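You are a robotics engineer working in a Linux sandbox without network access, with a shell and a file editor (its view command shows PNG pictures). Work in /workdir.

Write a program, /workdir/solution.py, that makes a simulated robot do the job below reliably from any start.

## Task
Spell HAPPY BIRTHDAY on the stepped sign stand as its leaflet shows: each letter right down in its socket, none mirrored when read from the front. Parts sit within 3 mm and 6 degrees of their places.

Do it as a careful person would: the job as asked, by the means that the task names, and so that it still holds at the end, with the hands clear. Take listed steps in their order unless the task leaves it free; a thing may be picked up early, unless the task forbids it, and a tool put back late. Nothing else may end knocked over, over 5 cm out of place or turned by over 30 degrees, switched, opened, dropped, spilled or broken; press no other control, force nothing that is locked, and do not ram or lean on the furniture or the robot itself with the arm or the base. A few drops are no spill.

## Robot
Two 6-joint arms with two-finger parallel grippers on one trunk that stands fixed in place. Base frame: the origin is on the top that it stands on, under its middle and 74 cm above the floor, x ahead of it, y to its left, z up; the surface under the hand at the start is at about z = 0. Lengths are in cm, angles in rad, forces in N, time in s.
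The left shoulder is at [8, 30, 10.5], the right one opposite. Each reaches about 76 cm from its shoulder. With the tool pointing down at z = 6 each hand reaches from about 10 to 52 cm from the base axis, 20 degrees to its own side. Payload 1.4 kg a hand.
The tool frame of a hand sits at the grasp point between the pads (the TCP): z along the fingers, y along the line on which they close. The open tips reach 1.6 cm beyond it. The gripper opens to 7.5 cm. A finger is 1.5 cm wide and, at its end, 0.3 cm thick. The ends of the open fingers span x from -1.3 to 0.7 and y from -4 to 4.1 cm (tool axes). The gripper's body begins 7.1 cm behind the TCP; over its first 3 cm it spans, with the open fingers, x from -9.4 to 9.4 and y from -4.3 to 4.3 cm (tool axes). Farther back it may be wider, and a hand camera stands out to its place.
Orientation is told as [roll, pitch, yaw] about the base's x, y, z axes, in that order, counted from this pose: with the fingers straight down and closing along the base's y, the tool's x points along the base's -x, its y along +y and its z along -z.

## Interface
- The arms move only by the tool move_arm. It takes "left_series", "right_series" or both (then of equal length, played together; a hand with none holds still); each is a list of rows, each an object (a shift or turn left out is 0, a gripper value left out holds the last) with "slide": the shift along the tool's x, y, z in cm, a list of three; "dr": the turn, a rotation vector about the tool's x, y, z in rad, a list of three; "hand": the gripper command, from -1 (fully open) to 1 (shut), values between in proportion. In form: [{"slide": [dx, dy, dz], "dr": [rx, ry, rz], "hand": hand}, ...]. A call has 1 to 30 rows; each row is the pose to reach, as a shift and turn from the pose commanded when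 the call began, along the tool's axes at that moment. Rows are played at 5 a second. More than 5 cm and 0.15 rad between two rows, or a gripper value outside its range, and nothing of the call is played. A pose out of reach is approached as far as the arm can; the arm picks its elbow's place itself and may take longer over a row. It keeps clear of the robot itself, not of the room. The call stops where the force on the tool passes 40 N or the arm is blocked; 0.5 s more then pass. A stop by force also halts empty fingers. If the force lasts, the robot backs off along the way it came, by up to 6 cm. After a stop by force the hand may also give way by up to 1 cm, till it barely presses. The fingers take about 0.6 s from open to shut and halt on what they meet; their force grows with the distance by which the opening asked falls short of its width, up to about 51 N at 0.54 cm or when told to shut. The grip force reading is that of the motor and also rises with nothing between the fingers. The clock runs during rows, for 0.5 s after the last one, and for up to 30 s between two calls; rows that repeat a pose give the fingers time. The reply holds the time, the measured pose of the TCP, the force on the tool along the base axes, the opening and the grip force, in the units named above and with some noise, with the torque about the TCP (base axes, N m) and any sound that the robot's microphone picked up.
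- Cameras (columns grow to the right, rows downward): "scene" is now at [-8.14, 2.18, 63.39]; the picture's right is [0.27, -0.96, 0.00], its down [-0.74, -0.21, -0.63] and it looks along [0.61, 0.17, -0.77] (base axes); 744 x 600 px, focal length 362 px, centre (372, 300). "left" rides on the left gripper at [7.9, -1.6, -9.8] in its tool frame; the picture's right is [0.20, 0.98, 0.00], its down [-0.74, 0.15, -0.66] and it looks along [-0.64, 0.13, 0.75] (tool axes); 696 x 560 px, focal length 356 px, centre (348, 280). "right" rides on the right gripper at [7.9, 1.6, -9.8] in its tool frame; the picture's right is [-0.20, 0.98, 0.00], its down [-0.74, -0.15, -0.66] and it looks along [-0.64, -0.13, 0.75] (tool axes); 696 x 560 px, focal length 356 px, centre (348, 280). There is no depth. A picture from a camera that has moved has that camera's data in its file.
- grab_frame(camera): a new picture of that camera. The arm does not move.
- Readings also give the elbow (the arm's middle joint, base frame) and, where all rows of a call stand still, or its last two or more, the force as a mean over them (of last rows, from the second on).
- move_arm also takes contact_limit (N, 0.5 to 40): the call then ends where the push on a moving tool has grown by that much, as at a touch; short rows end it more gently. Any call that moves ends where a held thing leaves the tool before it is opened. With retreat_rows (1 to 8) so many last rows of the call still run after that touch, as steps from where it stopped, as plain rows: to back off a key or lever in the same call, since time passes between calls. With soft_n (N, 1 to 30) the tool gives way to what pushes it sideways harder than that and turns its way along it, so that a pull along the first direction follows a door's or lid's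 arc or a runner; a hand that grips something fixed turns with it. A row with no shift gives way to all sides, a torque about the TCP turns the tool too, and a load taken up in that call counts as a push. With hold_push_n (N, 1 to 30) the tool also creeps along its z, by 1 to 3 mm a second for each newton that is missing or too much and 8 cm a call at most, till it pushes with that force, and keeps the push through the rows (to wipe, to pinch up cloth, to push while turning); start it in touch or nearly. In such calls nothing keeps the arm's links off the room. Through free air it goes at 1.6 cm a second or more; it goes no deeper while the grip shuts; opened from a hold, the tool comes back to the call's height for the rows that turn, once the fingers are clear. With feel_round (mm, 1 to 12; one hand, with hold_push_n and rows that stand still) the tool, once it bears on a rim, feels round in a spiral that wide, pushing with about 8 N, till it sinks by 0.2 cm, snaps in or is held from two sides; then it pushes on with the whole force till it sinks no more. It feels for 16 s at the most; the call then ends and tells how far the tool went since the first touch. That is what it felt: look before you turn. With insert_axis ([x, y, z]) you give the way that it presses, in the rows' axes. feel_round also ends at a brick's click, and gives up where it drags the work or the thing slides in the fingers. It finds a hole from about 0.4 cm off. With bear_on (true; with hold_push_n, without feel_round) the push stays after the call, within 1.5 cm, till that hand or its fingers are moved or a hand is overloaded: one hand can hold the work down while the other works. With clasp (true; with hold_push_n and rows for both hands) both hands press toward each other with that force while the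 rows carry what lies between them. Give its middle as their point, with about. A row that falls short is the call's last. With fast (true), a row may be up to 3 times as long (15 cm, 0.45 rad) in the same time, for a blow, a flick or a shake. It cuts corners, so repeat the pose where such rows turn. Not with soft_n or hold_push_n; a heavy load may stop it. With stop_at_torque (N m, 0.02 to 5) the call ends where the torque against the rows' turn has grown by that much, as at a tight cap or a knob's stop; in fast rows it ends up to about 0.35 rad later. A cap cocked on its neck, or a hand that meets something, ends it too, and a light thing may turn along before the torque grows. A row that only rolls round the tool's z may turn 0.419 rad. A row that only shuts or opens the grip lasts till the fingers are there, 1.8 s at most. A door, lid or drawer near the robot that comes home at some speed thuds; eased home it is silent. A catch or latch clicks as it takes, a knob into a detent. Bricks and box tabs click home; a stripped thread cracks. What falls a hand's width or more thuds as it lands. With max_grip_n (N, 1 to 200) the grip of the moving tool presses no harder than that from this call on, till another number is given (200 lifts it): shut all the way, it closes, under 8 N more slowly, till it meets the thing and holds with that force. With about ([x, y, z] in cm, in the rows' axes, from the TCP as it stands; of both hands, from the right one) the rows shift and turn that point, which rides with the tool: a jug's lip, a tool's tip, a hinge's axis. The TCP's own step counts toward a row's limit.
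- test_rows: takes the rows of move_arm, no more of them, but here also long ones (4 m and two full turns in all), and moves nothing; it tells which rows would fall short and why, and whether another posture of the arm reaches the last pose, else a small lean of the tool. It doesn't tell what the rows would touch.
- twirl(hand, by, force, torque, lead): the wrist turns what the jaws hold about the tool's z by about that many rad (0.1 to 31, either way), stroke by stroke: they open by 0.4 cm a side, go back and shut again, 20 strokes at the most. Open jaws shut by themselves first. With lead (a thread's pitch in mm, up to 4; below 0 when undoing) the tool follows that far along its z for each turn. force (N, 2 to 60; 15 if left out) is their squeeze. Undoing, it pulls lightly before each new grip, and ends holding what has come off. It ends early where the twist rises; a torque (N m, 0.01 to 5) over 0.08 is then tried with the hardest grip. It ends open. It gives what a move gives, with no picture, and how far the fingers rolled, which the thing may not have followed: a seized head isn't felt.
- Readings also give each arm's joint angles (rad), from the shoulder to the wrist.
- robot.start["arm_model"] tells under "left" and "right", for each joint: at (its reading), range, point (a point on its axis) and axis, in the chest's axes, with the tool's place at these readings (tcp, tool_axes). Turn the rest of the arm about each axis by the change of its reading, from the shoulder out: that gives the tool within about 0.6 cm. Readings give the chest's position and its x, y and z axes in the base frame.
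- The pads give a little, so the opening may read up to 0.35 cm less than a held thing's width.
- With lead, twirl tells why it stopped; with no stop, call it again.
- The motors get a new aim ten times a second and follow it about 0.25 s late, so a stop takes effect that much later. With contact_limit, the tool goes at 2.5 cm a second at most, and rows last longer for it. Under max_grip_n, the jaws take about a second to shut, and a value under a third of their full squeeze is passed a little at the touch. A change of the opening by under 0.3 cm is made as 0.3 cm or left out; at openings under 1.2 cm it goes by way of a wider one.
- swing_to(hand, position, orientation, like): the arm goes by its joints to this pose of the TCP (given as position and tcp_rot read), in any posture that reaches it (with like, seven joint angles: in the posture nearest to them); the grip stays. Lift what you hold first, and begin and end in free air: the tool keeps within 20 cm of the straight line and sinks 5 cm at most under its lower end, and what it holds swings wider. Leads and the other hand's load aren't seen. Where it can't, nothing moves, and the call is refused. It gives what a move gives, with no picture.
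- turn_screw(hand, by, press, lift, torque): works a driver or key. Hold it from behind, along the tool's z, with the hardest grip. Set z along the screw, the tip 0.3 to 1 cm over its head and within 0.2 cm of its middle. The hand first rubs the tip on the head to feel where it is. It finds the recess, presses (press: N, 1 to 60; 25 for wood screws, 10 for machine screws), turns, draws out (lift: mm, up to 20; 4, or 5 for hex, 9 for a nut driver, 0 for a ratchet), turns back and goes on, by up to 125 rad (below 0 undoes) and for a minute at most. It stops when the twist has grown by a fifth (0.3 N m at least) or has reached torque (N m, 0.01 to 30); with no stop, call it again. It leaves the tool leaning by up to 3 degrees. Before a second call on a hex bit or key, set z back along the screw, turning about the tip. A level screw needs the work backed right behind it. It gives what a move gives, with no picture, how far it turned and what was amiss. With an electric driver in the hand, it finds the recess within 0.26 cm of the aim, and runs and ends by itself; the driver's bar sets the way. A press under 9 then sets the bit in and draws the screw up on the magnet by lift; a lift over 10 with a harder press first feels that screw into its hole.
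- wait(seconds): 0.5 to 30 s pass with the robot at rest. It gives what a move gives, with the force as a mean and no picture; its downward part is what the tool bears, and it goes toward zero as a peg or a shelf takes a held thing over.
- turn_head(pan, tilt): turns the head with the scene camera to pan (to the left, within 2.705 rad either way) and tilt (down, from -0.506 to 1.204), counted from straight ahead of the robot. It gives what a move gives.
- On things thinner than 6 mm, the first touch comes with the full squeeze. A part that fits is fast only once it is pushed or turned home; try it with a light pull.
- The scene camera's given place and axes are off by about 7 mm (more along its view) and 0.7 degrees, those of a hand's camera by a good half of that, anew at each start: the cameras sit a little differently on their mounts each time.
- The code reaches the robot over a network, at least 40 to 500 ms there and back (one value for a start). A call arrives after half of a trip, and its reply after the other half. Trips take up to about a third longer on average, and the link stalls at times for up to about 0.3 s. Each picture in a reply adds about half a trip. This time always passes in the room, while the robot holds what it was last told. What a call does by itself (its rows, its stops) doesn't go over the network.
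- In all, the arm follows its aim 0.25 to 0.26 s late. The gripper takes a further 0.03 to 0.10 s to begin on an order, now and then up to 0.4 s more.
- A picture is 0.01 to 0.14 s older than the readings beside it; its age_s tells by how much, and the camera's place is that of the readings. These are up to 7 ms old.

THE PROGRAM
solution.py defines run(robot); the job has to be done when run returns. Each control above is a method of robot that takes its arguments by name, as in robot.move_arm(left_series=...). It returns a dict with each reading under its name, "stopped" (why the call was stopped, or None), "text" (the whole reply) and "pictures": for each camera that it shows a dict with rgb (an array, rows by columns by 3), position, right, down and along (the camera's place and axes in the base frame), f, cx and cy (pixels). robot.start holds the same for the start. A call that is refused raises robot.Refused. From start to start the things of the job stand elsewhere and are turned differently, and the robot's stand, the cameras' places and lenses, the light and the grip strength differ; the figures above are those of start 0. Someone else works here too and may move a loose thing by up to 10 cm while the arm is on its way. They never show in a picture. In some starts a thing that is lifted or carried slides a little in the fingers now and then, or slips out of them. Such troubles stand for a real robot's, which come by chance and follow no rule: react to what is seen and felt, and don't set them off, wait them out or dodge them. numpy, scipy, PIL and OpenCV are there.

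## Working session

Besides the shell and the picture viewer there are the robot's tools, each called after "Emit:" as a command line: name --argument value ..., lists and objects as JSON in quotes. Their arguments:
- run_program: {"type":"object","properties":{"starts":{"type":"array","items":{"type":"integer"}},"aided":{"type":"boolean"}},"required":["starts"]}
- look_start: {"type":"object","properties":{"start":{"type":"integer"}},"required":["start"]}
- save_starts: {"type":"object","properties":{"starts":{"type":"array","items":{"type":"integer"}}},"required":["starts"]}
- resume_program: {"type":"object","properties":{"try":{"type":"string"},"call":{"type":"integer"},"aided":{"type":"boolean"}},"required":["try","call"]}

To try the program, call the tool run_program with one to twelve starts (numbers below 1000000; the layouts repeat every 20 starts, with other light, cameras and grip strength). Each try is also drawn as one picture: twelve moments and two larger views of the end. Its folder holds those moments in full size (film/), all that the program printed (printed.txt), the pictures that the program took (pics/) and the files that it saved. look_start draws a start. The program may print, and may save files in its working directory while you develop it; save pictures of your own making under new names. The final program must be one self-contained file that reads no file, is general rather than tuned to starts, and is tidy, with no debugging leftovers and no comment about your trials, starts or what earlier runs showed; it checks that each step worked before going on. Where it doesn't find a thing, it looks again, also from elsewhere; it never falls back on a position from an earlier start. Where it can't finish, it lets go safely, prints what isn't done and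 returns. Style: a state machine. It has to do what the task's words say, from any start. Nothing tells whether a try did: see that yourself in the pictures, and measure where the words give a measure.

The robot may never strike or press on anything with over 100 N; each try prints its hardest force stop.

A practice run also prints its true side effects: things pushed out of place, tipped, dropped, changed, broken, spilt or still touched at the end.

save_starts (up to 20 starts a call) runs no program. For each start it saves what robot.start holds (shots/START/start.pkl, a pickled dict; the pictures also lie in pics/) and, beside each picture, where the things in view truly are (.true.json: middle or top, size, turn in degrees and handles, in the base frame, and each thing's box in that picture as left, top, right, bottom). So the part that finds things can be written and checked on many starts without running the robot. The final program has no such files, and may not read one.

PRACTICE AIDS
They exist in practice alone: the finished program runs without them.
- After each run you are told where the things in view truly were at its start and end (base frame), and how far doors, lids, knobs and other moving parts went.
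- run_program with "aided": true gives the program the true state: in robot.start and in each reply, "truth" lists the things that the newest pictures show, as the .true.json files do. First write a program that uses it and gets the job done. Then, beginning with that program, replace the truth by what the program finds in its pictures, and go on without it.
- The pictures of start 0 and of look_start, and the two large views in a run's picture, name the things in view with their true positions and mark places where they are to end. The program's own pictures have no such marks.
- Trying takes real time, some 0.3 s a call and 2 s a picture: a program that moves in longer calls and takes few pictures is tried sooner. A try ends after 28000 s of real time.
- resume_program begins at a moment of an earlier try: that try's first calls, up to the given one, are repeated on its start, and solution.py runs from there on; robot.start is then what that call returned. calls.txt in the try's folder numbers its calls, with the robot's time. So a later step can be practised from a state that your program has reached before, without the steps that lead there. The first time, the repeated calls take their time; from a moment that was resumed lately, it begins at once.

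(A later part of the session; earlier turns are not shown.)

View /workdir/view/a.png

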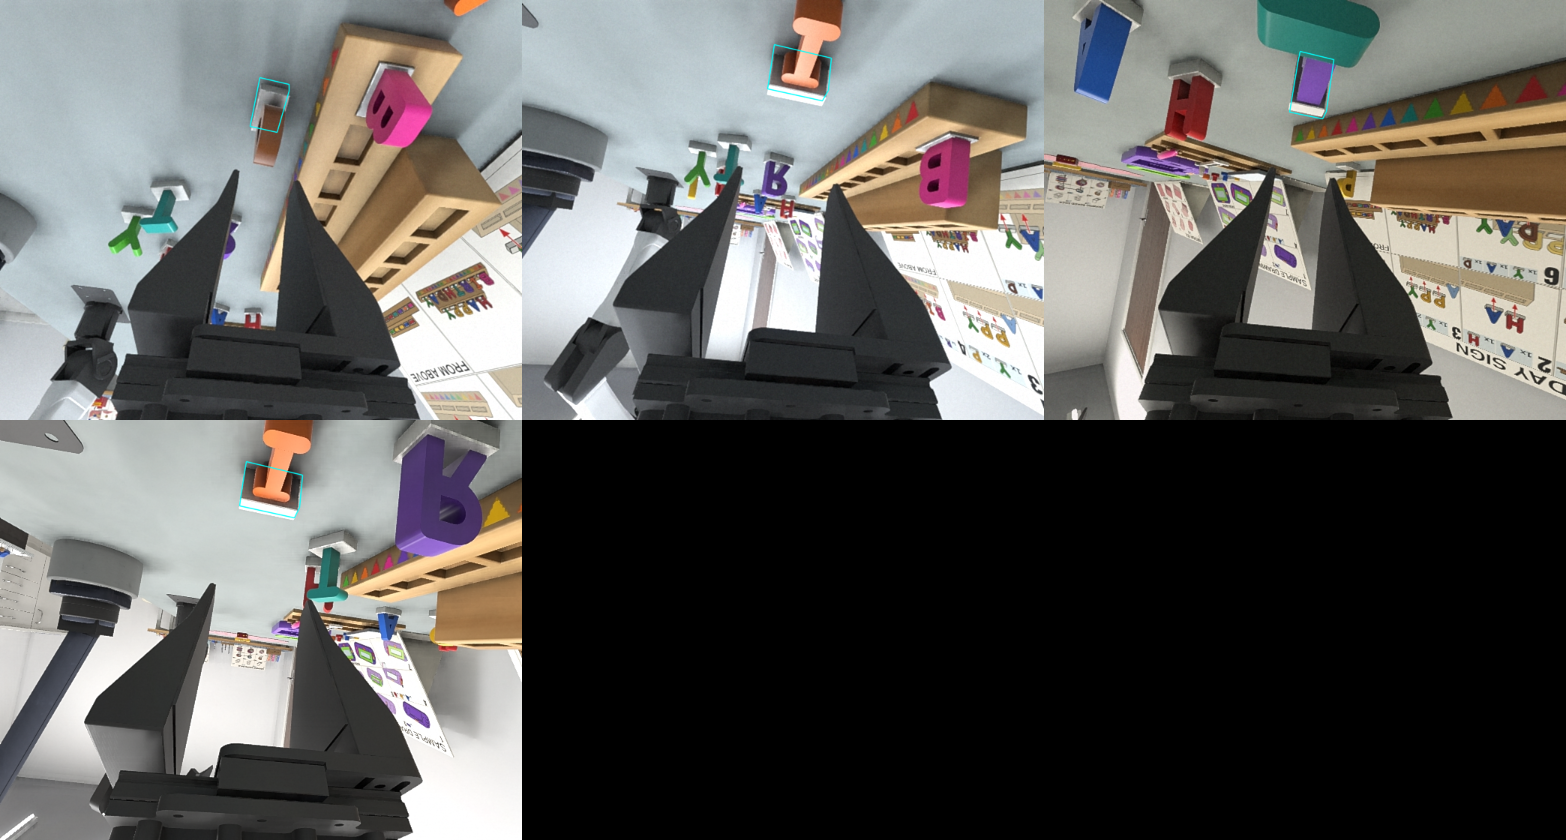

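```bash
cd /workdir; ls; ls dev; wc -l src/*; cat dev/build.py; cat dev/dbg.py; cat dev/main.py; cat dev/drop.py
```

```text
dev
pics
runs
shots
solution.py
src
src_019
start0
view
D.pkl
ba.py
ba2.py
ba3.py
build.py
cal.pkl
col.py
col2.py
dbg.py
det.py
drop.py
err.py
exp1.py
exp2.py
exp3.py
exp4.py
exp5.py
exp6.py
exp7.py
exp8.py
exp9.py
exp_base.py
gl.py
gl2.py
gl3.py
items.pkl
kin.py
lf.py
lf2.py
lg.py
main.py
mine.py
off.py
poses.pkl
poses.py
push.py
sight.pkl
sol.py
standfit.py
t1.py
t10.py
t11.py
t12.py
t13.py
t14.py
t15.py
t16.py
t17.py
t18.py
t19.py
t2.py
t20.py
t21.py
t22.py
t23.py
t24.py
t25.py
t26.py
t27.py
t28.py
t29.py
t3.py
t30.py
t31.py
t32.py
t33.py
t34.py
t35.py
t36.py
t37.py
t38.py
t39.py
t4.py
t40.py
t5.py
t50.py
t51.py
t52.py
t53.py
t54.py
t55.py
t56.py
t57.py
t6.py
t7.py
t8.py
t9.py
util.py
   101 src/s1_geometry.py
   246 src/s2_shapes.py
   159 src/s3_vision.py
   134 src/s4_kinematics.py
   272 src/s5_arm.py
   304 src/s6_finding.py
   300 src/s7_planning.py
   558 src/s8_job.py
  2074 total
import glob,sys
src=''.join(open(f).read() for f in sorted(glob.glob('/workdir/src/s[0-9]*.py')))
open('/workdir/dev/sol.py','w').write(src)
if len(sys.argv)>1:
    extra=''.join(open('/workdir/dev/'+f).read() for f in sys.argv[1:] if f!='final')
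    open('/workdir/solution.py','w').write(src+extra)

import pickle, time, traceback
np.set_printoptions(precision=3, suppress=True, linewidth=200)
LOG = []
class Tap:
    def __init__(s, robot):
        s.r = robot; s.start = robot.start; s.Refused = robot.Refused; s.n = 0; s.truth = None; s.last = robot.start
    def __getattr__(s, name):
        f = getattr(s.r, name)
        def g(**kw):
            r = f(**kw); s.n += 1
            if r.get('truth'): s.truth = r['truth']
            if name != 'grab_frame': s.last = r
            if r['stopped'] and 'it sank' not in r['stopped'] or any('out of reach' in k for k in r) or 'sound' in r['text'] or 'thud' in r['text']: note('STOP', name, r['stopped'], [x for x in r['text'].split('\n') if 'sound' in x or 'thud' in x], [(k, r[k]) for k in r if 'out of reach' in k])
            return r
        return g
TAP = [None]; NOTES = open('notes.txt', 'w')
def note(*words):
    print('[%d]' % TAP[0].n, *[round(float(w), 3) if isinstance(w, (float, np.floating)) else w for w in words], file=NOTES, flush=True)
def SEEN(job, seat):
    arm = job.errand.arm; view = arm.look(); hold = find_hold(view, job.errand.letter, arm.tool(), job.held.hold, job.room.bodies(), True)
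    view.screens.append(Letter(job.errand.letter.shape, arm.tool() @ inverse(hold)))
    note('  seen', twist_between(job.stand_in(view, job.errand.seat) @ job.errand.target, arm.tool() @ inverse(hold)), arm.force)
_make = Arm.shoot
def make_view(self):
    v = _make(self); job = JOB[0]; picture = v[0]
    LOG.append(dict(n=TAP[0].n, side=self.side, pic={k: (cv2.imencode('.png', x, [cv2.IMWRITE_PNG_COMPRESSION, 1])[1] if k == 'rgb' else x) for k, x in picture.items()}, grey=self.grey, errors=self.errors, posture=self.posture, opening=self.opening,
                    stand=job.room.stand.pose, leaflet=job.room.leaflet.pose, seated=list(job.room.seated), loose=[(l.kind, l.pose) for l in job.room.loose], hold=job.held and job.held.hold, state=STATE[0] or state_name(),
                    errand=job.errand and (job.errand.letter.kind, job.errand.arm.side, job.errand.grip.hold, job.errand.target, job.errand.seat, job.errand.letter.pose), truth=TAP[0].truth))
    return v
Arm.shoot = make_view
def state_name():
    import sys
    f = sys._getframe(); names = []
    while f: names.append(f.f_code.co_name); f = f.f_back
    return names[names.index('run') - 1]
JOB = [None]; STATE = ['']
def debug_run(robot, cls):
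    TAP[0] = Tap(robot); job = JOB[0] = cls(TAP[0])
    try:
        job.run()
    except Exception:
        print(traceback.format_exc())
    pickle.dump(LOG, open('log.pkl', 'wb'))
    print('calls', TAP[0].n, 'pictures', len(LOG), 'cpu', round(time.process_time()))

def run(robot):
    debug_run(robot, Job)

class DropJob(Job):
    todo = None
    def next_seat(self):
        return next((number for number in (5, 6, 7, 8, 10) if number not in self.room.seated), None)
    def carry(self):
        room, errand = self.room, self.errand
        if self.todo is None:
            self.todo = {5, 6, 7, 8, 10}; self.rng = np.random.default_rng(int(abs(room.stand.pose[0, 3]) * 1000))
        n = self.next_seat()
        if n in self.todo and errand.seat is not None:
            self.todo.remove(n); arm = errand.arm
            for _ in range(200):
                tool = shift(self.rng.normal(0, [2, 2, 0.5])) @ arm.tool() @ turn(self.rng.normal(0, 0.4, 3))
                q = arm.aim(tool, 0.1)
                if q is not None and gap(tool, arm.tool())[1] > 0.5 and abs(q - arm.posture).max() < 1.2 and room.clearance(arm, np.linspace(arm.posture, q, 6), 3.5, self.held.hold)[1:].min() > 0.8: break
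            else:
                return super().carry()
            arm.sweep(q)
            note('DROP', errand.letter.kind, arm.tool()[:3, 3])
            arm.set_opening(3.5); arm.set_opening(0, 5)
            raise Halted('dropped')
        return super().carry()

def run(robot):
    debug_run(robot, DropJob)
```

```bash
cd /workdir; cat src/s8_job*
```

```text
# ---------------------------------------------------------------- the job

SUNK = 0.25         # a letter that stands less high than this over its seat is in its socket
PRESS = 1.0         # how far below the seat the soft arm is sent, to press a letter home
# Places round the aim, along and across the pads, at which a letter is pressed down until it sinks.
PROBES = ((0, 0), (-0.2, 0), (0.2, 0), (0, 0.2), (0, -0.2), (-0.3, 0.2), (0.3, -0.2), (-0.3, -0.2), (0.3, 0.2))
GRIP_HEIGHT = 3.4   # of the TCP over the sole of a letter that is held by its faces
PATIENCE = 30       # errands and setbacks allowed for each letter
# Places round the stand, in its frame, at which the hands look for letters.
SEARCH_SPOTS = ((-28, -12), (-30, 4), (-14, -22), (28, -12), (30, 6), (0, -16), (14, -22), (-38, -20), (-40, -4),
                (40, -8), (0, 0), (-14, 8), (14, 8), (0, -30), (30, -26), (-28, -30), (-34, 16), (34, 18))
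HEAD_TURNS = tuple((pan, tilt) for tilt in (0.9, 0.7) for pan in (0.0, 0.5, -0.5))


class Moved(Exception):
    """The stand is not where it was."""


class Job:
    """The state machine. Each state is a method that returns the next state, or None at the end."""

    def __init__(self, robot):
        self.robot = robot
        self.arms = [Arm(robot, side) for side in SIDES]
        self.room = Room(self.arms)
        self.head_grey = table_colour([robot.start['pictures']['scene']], np.s_[250:500:4, 150:600:4])
        self.head_error, self.head_turns = np.eye(4), itertools.cycle(HEAD_TURNS)
        self.hints = []             # kind and place of what may be a letter
        self.search_due = True
        self.errand = None
        self.held = None            # the grip, as measured, while a letter is in the hand
        self.misses = {arm: [np.zeros(2)] for arm in self.arms}     # where letters sank, from where they were aimed
        self.calibrated = False
        self.stand_is_sure = False  # the head has seen it in the open since the last letter was let go
        self.patience, self.record = PATIENCE, 0
        self.given_up = False

    def run(self):
        state, ways_out = self.prepare, iter((self.give_up, self.abandon, self.report))
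        while state:
            try:
                state = state()
            except Halted as trouble:
                note('halted in', state.__name__, trouble)
                self.setback()
                state = self.recover
            except Moved:
                note('moved in', state.__name__)
                state = self.locate
            if self.patience <= 0 and state:
                state, self.patience = next(ways_out), PATIENCE / 2

    # ------------------------------------------------------------ moving and looking

    def setback(self):
        self.patience -= 2
        if self.errand:
            self.room.failures[self.errand.arm, self.errand.grip] += 1

    def holds(self, arm):
        return self.held is not None and self.errand.arm is arm

    def travel(self, arm, posture, opening=None):
        """Bring an arm to a posture through free air, with the other one out of the way."""
        self.check_stand()
        self.park(*(other for other in self.arms if other is not arm))
        self.follow(arm, posture, opening)

    def park(self, *arms):
        for arm in arms:
            if abs(arm.posture - PARKED).max() > 0.1:
                self.follow(arm, PARKED)

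    def follow(self, arm, posture, opening=None):
        if not arm.in_step:
            arm.get_in_step()
        for via in self.room.route(arm, posture, max(opening or 0, arm.opening), self.held.hold if self.holds(arm) else None):
            arm.sweep(via, opening)

    def look_from_head(self):
        picture = self.robot.grab_frame(camera='scene')['pictures']['scene']
        pose = from_axes([picture['right'], picture['down'], picture['along']], picture['position'])
        return View(picture, self.head_grey, pose @ self.head_error, [body for arm in self.arms for body in arm.bodies()])

    def true_head(self, view, seen):
        """Correct the pose of the head's camera, which shows the stand there, so that it shows it where it is."""
        pose = self.room.stand.pose @ inverse(seen) @ view.pose
        self.head_error, view.pose = self.head_error @ inverse(view.pose) @ pose, pose

    def check_stand(self):
        """Make sure from the head, as far as the arms let it see, that the stand has not been moved."""
        room, view = self.room, self.look_from_head()
        kept = fit_pose(STAND, room.stand.pose, [view], [0.1, 0.1, 0.1, 0.003, 0.003, 0.005], (3, 3), room.bodies(but=room.stand))
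        note('  head', kept.sought, kept.share, gap(kept.pose, room.stand.pose)[0])
        if kept.share < 0.7:
            found = find_stand(view, room.seated, room.stand.pose)
            note('  head found', found and (found.hits, kept.hits, gap(found.pose, room.stand.pose)))
            if found and found.hits > 1.1 * kept.hits and not is_near(found.pose, room.stand.pose, 0.5, 0.03):
                raise Moved

    def look_at(self, target, distances, rate, **options):
        """Take a picture of a point from the side that is rated lowest, from farther off if need be; or None."""
        for scale in (1, 1.6):
            choices = []
            for arm in self.arms:
                for posture in self.room.viewpoints(arm, target, scale * np.array(distances), **options):
                    eye = arm.camera(posture)[:3, 3]
                    if all(body.cast(eye, target[None])[0] > 1 - 3 / np.linalg.norm(target - eye) for body in self.room.bodies()):
                        choices.append((0.15 * np.linalg.norm(posture - arm.posture) + rate(unit(eye - target)), arm, posture))
            for _, arm, posture in sorted(choices, key=lambda choice: choice[0])[:3]:
                with contextlib.suppress(Halted):
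                    self.travel(arm, posture, FULL_OPENING)
                    return arm.look()
        return None

    def look_at_hold(self, lifted=True):
        """Take a picture with the hand that holds a letter, and measure how it holds it."""
        arm, letter = self.errand.arm, self.errand.letter
        if not self.held.matches(arm.opening):
            raise Halted('the letter has left the fingers')
        view = arm.look()
        hold = find_hold(view, letter, arm.tool(), self.held.hold, self.room.bodies(), lifted)
        self.held = replace(self.held, hold=hold)
        letter.pose = arm.tool() @ inverse(hold)
        view.screens.append(letter)
        return view

    def stand_in(self, view, number):
        """The pose of the stand by a hand's picture, made to fit best at that socket. It must not have been moved."""
        room = self.room
        fit = fit_pose(STAND, room.stand.pose, [view], [0.3, 0.3, 0.3, 0.004, 0.004, 0.01], (8, 6, 4, 4),
                       room.bodies(but=room.stand), pivot=np.eye(4) if number is None else SEATS[number][1])
        note('  stand', fit.sought, fit.share, gap(fit.pose, room.stand.pose)[0])
        if fit.sought <= 120:
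            self.check_stand()
        elif fit.share < (0.3 if number is None else 0.45) and not self.stand_is_sure:
            raise Moved
        return fit.pose

    def observe(self, view, wanted=None):
        """Bring the list of loose letters up to date with a picture. Returns those that it shows."""
        room, shown, doubted = self.room, [], []
        for letter in list(room.loose):
            others = room.bodies(but=letter)
            if in_sight(view, letter, others, 0.2 if letter is wanted else 0.65):
                again = find_again(view, letter, others)
                if again.quality > FAIR or letter is wanted and again.cover > 0.7 and is_near(again.pose, letter.pose, 0.6, 0.15):
                    letter.update(again)
                    shown.append(letter)
                elif again.quality > POOR or again.range > 60:
                    doubted.append(letter)
                else:
                    note('gone', letter.kind, letter.middle, again.quality, again.range)
                    room.loose.remove(letter)
                    self.search_due = True
        for kind, pixels, point in colour_patches(view, [body for body in room.bodies() if body not in doubted]):
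            letter = match_upright(view, kind, pixels, [body for body in room.bodies() if body not in doubted]) if point[2] < 2.6 else None
            if letter and room.stand.distance(place(letter.pose, LETTER_BALLS[:, :3])).min() > -0.3:
                note('new', kind, letter.middle, letter.upright, letter.quality, letter.range)
                room.loose.append(letter)
                shown.append(letter)
            else:
                self.hints.append((kind, point))
        for pair in itertools.combinations(room.loose, 2):
            if np.linalg.norm(pair[0].middle - pair[1].middle) < 2:
                double = min(pair, key=lambda letter: (letter in shown, letter.quality))
                room.loose = [letter for letter in room.loose if letter is not double]
        return [letter for letter in shown if letter in room.loose]

    def examine(self, kind, point):
        """Look at a patch of colour from several sides, until it is known as a letter, however it lies, or as none."""
        room, views, patches = self.room, [], []
        missing = room.missing().count(kind)
        for _ in range(4):
            view = self.look_at(point, (22, 28), lambda way: 3 * max((way @ unit(each.eye - point) for each in views), default=0))
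            if view is None:
                break
            self.observe(view)
            near = [(np.linalg.norm(there - point), pixels, there) for each, pixels, there in colour_patches(view, room.bodies())
                    if each == kind and np.linalg.norm(there - point) < 7]
            if room.missing().count(kind) < missing or not (near or patches):
                break
            views.append(view)
            if near:
                _, pixels, point = min(near, key=lambda each: each[0])
                patches.append((view, pixels))
            if len(patches) >= 3 or len(patches) == 2 and len(views) == 4:
                letter = match_fallen(patches, kind, point, room.bodies())
                note('examine', kind, len(views), len(patches), letter.middle, letter.quality, letter.lead, letter.pose[2, :3])
                if letter.quality > GOOD:
                    room.loose.append(letter)
                    break

    def look_at_seat(self, view, number):
        """The letter that was put in a seat as a picture shows it, and whether it is right down and reads right."""
        room = self.room
        letter = room.seated[number]
        seat, others = self.stand_in(view, number) @ inverse(room.stand.pose) @ letter.pose, room.bodies(but=letter)
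        tries = [judge(view, letter.kind, shift(rise * Z) @ seat @ turn(yaw * Z), others, (0.08, 0.08, 0.4, 0.03, 0.03, 0.03))
                 for rise, yaw in ((0, 0), (0.7, 0), (0, math.pi * (letter.kind in ONE_WAY)))]
        seen = max(tries, key=lambda each: each.quality)
        error = twist_between(seat, seen.pose)
        note('  seat', number, letter.kind, [round(float(t.quality), 2) for t in tries], error)
        return seen, seen.quality > FAIR and error[2] < SUNK and np.linalg.norm(error[3:]) < 0.1

    def face_seats(self, numbers):
        """Look at seats from the front; a letter that is not as it should be counts as loose again."""
        room, unseen = self.room, list(numbers)
        while unseen:
            view = self.look_at(room.seated[unseen[0]].middle, (22, 26, 30), lambda way: 3 * way @ room.stand.pose[:3, 1], slants=(0.7, 0.9, 1.1))
            if view is None:
                raise Halted('the sign cannot be seen from the front')
            shown = [number for number in unseen if in_sight(view, room.seated[number], room.bodies(room.seated[number]), 0.8)
                     and np.linalg.norm(room.seated[number].middle - room.seated[unseen[0]].middle) < 11]
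            for number in shown or unseen[:1]:
                unseen.remove(number)
                seen, right = self.look_at_seat(view, number)
                if not right:
                    del room.seated[number]
                    self.hints.append((seen.kind, seen.middle))
                    self.search_due = True
                    if seen.quality > GOOD:
                        seen.lead = 2 * SURE
                        room.loose.append(seen)

    def next_seat(self):
        return next((number for number in range(len(SEATS)) if number not in self.room.seated), None)

    # ------------------------------------------------------------ states

    def prepare(self):
        """Draw both arms back, and find the stand and its leaflet from the head."""
        for arm in self.arms:
            arm.get_in_step()
            arm.sweep(np.append(arm.posture[0], PARKED[1:]), FULL_OPENING)
            arm.sweep(PARKED)
        return self.locate

    def locate(self):
        """Find the stand from the head. The letters in it are taken to have gone along."""
        room = self.room
        self.patience -= 2
        last = room.stand.pose if self.calibrated else None
        fit = last is not None and find_stand(self.look_from_head(), room.seated, last)
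        if fit:
            room.set_stand(fit.pose)
        self.free_hand()
        self.park(*self.arms)
        view = self.look_from_head()
        fit = find_stand(view, room.seated, last)
        if fit is None:
            return self.turn_head
        note('locate', fit.hits, fit.share, twist_between(room.stand.pose, fit.pose))
        room.set_stand(fit.pose)
        self.true_head(view, fit.pose)
        if room.home is FAR_AWAY:
            room.home, room.leaflet.pose = room.stand.pose, find_leaflet(view, room.stand.pose @ shift(9.2 * Y))
        if not self.calibrated:
            return self.calibrate
        self.stand_is_sure = True
        self.observe(view)
        if self.held:
            return self.divert if self.errand.seat is None else self.carry
        return self.choose

    def turn_head(self):
        """Look for the stand in another direction."""
        pan, tilt = next(self.head_turns)
        self.robot.turn_head(pan=pan, tilt=tilt)
        return self.locate

    def calibrate(self):
        """Look at the stand with each hand from many sides, to learn where the hands truly are."""
        room, rough, shots = self.room, self.room.stand.pose, []
        for arm in self.arms:
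            chosen = spread_out(np.vstack([room.viewpoints(arm, place(rough, np.array([aside, 0, 4])), (26, 34), 5)
                                           for aside in (-5, 5)]), 8)
            while chosen:
                posture = chosen.pop(int(np.linalg.norm(chosen - arm.posture, axis=1).argmin()))
                with contextlib.suppress(Halted):
                    self.travel(arm, posture)
                    shots.append((arm, *arm.shoot()))
            arm.grey = table_colour([picture for each, picture, _ in shots if each is arm] or [self.robot.start['pictures'][arm.side]])
        self.park(*self.arms)
        self.check_stand()
        for search in (True, False):
            views = [(arm, posture, arm.make_view(picture, posture)) for arm, picture, posture in shots]
            sightings = [Sighting(*each, fit) for each in views if (fit := sight_stand(each[2], room.stand.pose, search=search))]
            if len(sightings) < 5:
                raise Halted('the hands do not see the stand')
            stand, misfits = calibrate(sightings, room.stand.pose)
            if misfits.max() > 3 > np.median(misfits):
                stand, misfits = calibrate([each for each, misfit in zip(sightings, misfits) if misfit <= 3], stand)
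            room.set_stand(stand)
        note('calibration', len(shots), len(sightings), misfits.max())
        head = self.look_from_head()
        self.true_head(head, rough)
        room.leaflet.pose = find_leaflet(head, room.stand.pose @ inverse(rough) @ room.leaflet.pose)
        for arm, picture, posture in shots:
            self.observe(arm.make_view(picture, posture))
        self.calibrated = True
        return self.search

    def search(self):
        """Look for the letters that are not accounted for: from the head, at likely places, then all round."""
        room, tried = self.room, []
        if room.missing():
            self.park(*self.arms)
            self.observe(self.look_from_head())
        spots = [place(room.home, np.array([x, y, 2.5])) for x, y in SEARCH_SPOTS]
        room.wary = True
        while room.missing() and spots:
            self.hints = [(kind, point) for kind, point in self.hints if kind in room.missing()
                          and sum(kind == other and np.linalg.norm(point - there) < 4 for other, there in tried) < 2]
            self.hints.sort(key=lambda hint: np.linalg.norm(hint[1] - room.stand.middle))
            if self.hints:
                tried.append(self.hints.pop(0))
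                self.examine(*tried[-1])
            else:
                side = unit(room.random.normal(size=3) * [1, 1, 0])
                if view := self.look_at(spots.pop(0), (34,), lambda way: -0.3 * way @ side):
                    self.observe(view)
        note('search', room.missing(), len(room.loose), len(tried), len(SEARCH_SPOTS) - len(spots))
        self.hints, self.search_due, room.wary = [], False, False
        return self.choose

    def choose(self):
        """Plan for the next letter in the leaflet's order."""
        room, number = self.room, self.next_seat()
        self.errand = None
        self.patience -= 1
        if self.given_up:
            return self.finish
        if number is None:
            return self.review
        if number > self.record:
            self.patience, self.record = PATIENCE, number
            room.failures.clear()
        letters = [letter for letter in room.loose if letter.kind == SEATS[number][0]]
        if self.search_due or not letters:
            self.patience -= 0 if self.search_due else 10
            self.search_due = True
            return self.search
        self.errand = (cheapest(room.plan(letter, number) for letter in letters)
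                       or room.make_room(room.seat(number)[:3, 3], reach=7)
                       or cheapest(room.make_room(letter.middle, but=letter) for letter in letters))
        if self.errand is None:
            note('no way', number, [letter.pose for letter in letters])
            self.patience -= 5
            self.hints += [(letter.kind, letter.middle) for letter in letters]
            room.loose = [letter for letter in room.loose if letter not in letters]
            self.search_due = True
            return self.choose
        letter = self.errand.letter
        note('errand', number, letter.kind, self.errand.arm.side, (FACE_GRIPS + FOOT_GRIPS + ODD_GRIPS).index(self.errand.grip), self.errand.seat, self.errand.cost, letter.lead)
        return self.inspect if letter.kind in ONE_WAY and letter.upright and letter.lead < SURE else self.pick

    def inspect(self):
        """Look a letter in the face, to tell its front from its back."""
        letter = self.errand.letter
        view = self.look_at(letter.middle, (20, 26), lambda way: -2 * abs(way @ letter.pose[:3, 1]))
        if view:
            self.observe(view)
        letter.lead += SURE / 2
        return self.choose

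    def pick(self):
        """Take the letter, if it still is where it was seen."""
        room, errand = self.room, self.errand
        arm, letter, grip = errand.arm, errand.letter, errand.grip
        planned = letter.pose
        self.travel(arm, arm.aim(arm.way_up(planned @ grip.skew @ grip.hold)[-1]), grip.wide)
        view = arm.look()
        self.stand_in(view, None)
        if letter not in self.observe(view, letter):
            note('pick: not shown')
            if letter in room.loose:
                room.loose.remove(letter)
                self.setback()
            self.hints.append((letter.kind, letter.middle))
            self.search_due = True
            return self.choose
        station = room.station(arm, letter.pose @ grip.skew, grip, letter, least=-0.05)
        if not station or not is_near(planned, letter.pose, 1.5, 0.2):
            note('pick: changed', bool(station), gap(planned, letter.pose))
            return self.choose
        arm.glide(*station.way[:3:-1], step=1.3)
        arm.settle(station.way[3], 0.25)
        arm.glide(*station.way[2:0:-1], step=1.3)
        arm.settle(station.way[0], 0.15)
        arm.set_opening(0, 5)
        room.loose.remove(letter)
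        if not grip.matches(arm.opening):
            raise Halted('the fingers missed the letter')
        along_pads = twist_between(grip.hold, inverse(letter.pose @ grip.skew) @ arm.tool()) * [1, 0, 1, 0, 1, 0]
        self.held = replace(grip, hold=grip.hold @ from_twist(along_pads), skew=np.eye(4))
        self.look_at_hold(lifted=False)
        arm.rise()
        return self.carry

    def carry(self):
        """Bring the letter to the gate above its place, and see that the place is as expected."""
        room, errand = self.room, self.errand
        arm, least = errand.arm, -0.5 if errand.seat is None else -0.1
        for _ in range(3):
            station = room.station(arm, room.stand.pose @ errand.target @ errand.tilt, self.held, least=least)
            if not station:
                break
            if not is_near(arm.tool(), station.gate, 1.5, 0.15):
                self.travel(arm, arm.aim(station.gate))
            view = self.look_at_hold()
            self.stand_in(view, errand.seat)
            self.observe(view)
            station = room.station(arm, room.stand.pose @ errand.target @ errand.tilt, self.held, least=least)
            if station and is_near(arm.tool(), station.gate, 1.5, 0.15):
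                arm.glide(*station.way[:1:-1], step=1.3)
                arm.settle(station.way[1], 0.2)
                return self.set_down if errand.seat is None else self.insert
        return self.divert

    def divert(self):
        """Find a spot on the table for a letter that cannot go where it was meant to."""
        self.setback()
        letter, pickups = self.errand.letter, [(self.errand.arm, self.held, 0)]
        errand = self.room.relay(letter, pickups, least=-0.4) or self.room.relay(letter, pickups, lying=True, least=-0.4)
        note('divert', bool(errand))
        if errand is None:
            raise Halted('no spot for the letter')
        self.errand = errand
        return self.carry

    def insert(self):
        """Line the letter up with its socket by sight and press it home; where it lands on the rim, try beside."""
        errand = self.errand
        arm, misses = errand.arm, self.misses[errand.arm]

        def over(rise):
            tool = arm.ease(shift(aim + rise * Z) @ seat @ self.held.hold, max(0.08, 0.06 * rise), about=GRIP_HEIGHT)
            if tool is None:
                raise Halted('the seat is out of reach')
            return tool

        def reached():
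            return (arm.tool() @ inverse(self.held.hold) - seat)[:3, 3]

        sunk = SUNK
        for probe in PROBES:
            seat = self.stand_in(self.look_at_hold(), errand.seat) @ errand.target
            axes = level_frame(seat @ self.held.hold)[:3, :2]
            aim = axes @ (np.median(misses[-5:], axis=0) + probe)
            arm.come_down(over(SOCKET[2] + 1.1), over(SOCKET[2] + 0.3))
            before = reached()
            arm.glide(over(-PRESS), step=0.08)
            first = reached()
            if 0.1 < reached()[2] < SOCKET[2]:
                arm.rock(over(-1.5 * PRESS), GRIP_HEIGHT)
            note('  push', probe, aim @ axes, before @ axes, before[2], first @ axes, first[2], reached() @ axes, reached()[2], arm.force)
            if reached()[2] < sunk:
                misses.append(reached() @ axes)
                return self.let_go
            sunk = max(sunk, reached()[2] - 0.6)
            arm.glide(over(SOCKET[2] + 0.6), step=0.7)
        note('  FAILED')
        arm.rise()
        self.setback()
        return self.carry if self.room.failures[arm, errand.grip] < 2 else self.divert

    def set_down(self):
        """Lower the letter until it stands on the table."""
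        arm = self.errand.arm
        self.look_at_hold()
        tool = self.room.stand.pose @ self.errand.target @ self.errand.tilt @ self.held.hold
        arm.glide(shift(-0.45 * Z) @ tool, step=0.25)
        return self.let_go

    def let_go(self):
        """Open the fingers, draw them off upward, and see how the letter stands."""
        room, errand = self.room, self.errand
        arm, letter = errand.arm, errand.letter
        arm.relax()
        arm.set_opening(self.held.wide, 4)
        self.held = None
        letter.pose, letter.range = room.stand.pose @ errand.target, 20.0
        if errand.seat is None:
            room.loose.append(letter)
        else:
            room.seated[errand.seat] = letter
        arm.rise()
        view = arm.look()
        self.observe(view)
        if errand.seat is not None and not self.look_at_seat(view, errand.seat)[1]:
            self.face_seats([errand.seat])
        self.stand_is_sure = False
        return self.choose

    def free_hand(self):
        """Bring a hand that is down among the things up into free air."""
        if self.errand:
            arm = self.errand.arm
            if self.room.clearance(arm, arm.posture, arm.opening, self.held and self.held.hold, floor=LETTER_HEIGHT)[0] < 0.3:
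                if not self.held:
                    arm.set_opening(max(arm.opening, self.errand.grip.wide))
                arm.rise()

    def recover(self):
        """After a move that failed: get the hand free, and see whether it still holds its letter."""
        room, errand = self.room, self.errand
        if errand:
            arm = errand.arm
            arm.read(self.robot.wait(seconds=0.5))
            if self.held and not self.held.matches(arm.opening):
                self.held = None
            if not self.held and errand.letter not in room.bodies():
                self.hints.append((errand.letter.kind, arm.tool()[:3, 3] * [1, 1, 0] + 1.5 * Z))
                self.search_due = True
        self.free_hand()
        if self.held:
            return self.divert if self.given_up else self.carry
        return self.choose if self.calibrated or self.given_up else self.locate

    def review(self):
        """Read the sign from the front: each letter down in its socket, and the right way round."""
        room = self.room
        self.face_seats(sorted(room.seated, key=lambda number: abs(abs(SEATS[number][1][0, 3]) - 7)))
        return self.finish if self.next_seat() is None else self.choose

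    def give_up(self):
        """Take no more letters, and set down the one that is in the hand."""
        self.given_up = True
        return self.recover

    def abandon(self):
        """Lower a letter for which no spot was found until it touches, and let it go there."""
        if self.held:
            arm = self.errand.arm
            arm.feel_down(place(arm.tool() @ inverse(self.held.hold), LETTER_BALLS[:, :3])[:, 2].min() + 0.5)
            arm.set_opening(self.held.wide, 4)
            self.held = None
            arm.rise()
        return self.finish

    def finish(self):
        self.park(*self.arms)
        return self.report

    def report(self):
        empty = [f'{kind} (place {number + 1})' for number, (kind, _) in enumerate(SEATS) if number not in self.room.seated]
        if empty:
            print('Not done. Not in their sockets:', ', '.join(empty))
        else:
            print('HAPPY BIRTHDAY stands on the sign' + (', but could not be read over.' if self.given_up else '.'))
        return None


def note(*words):
    pass
```

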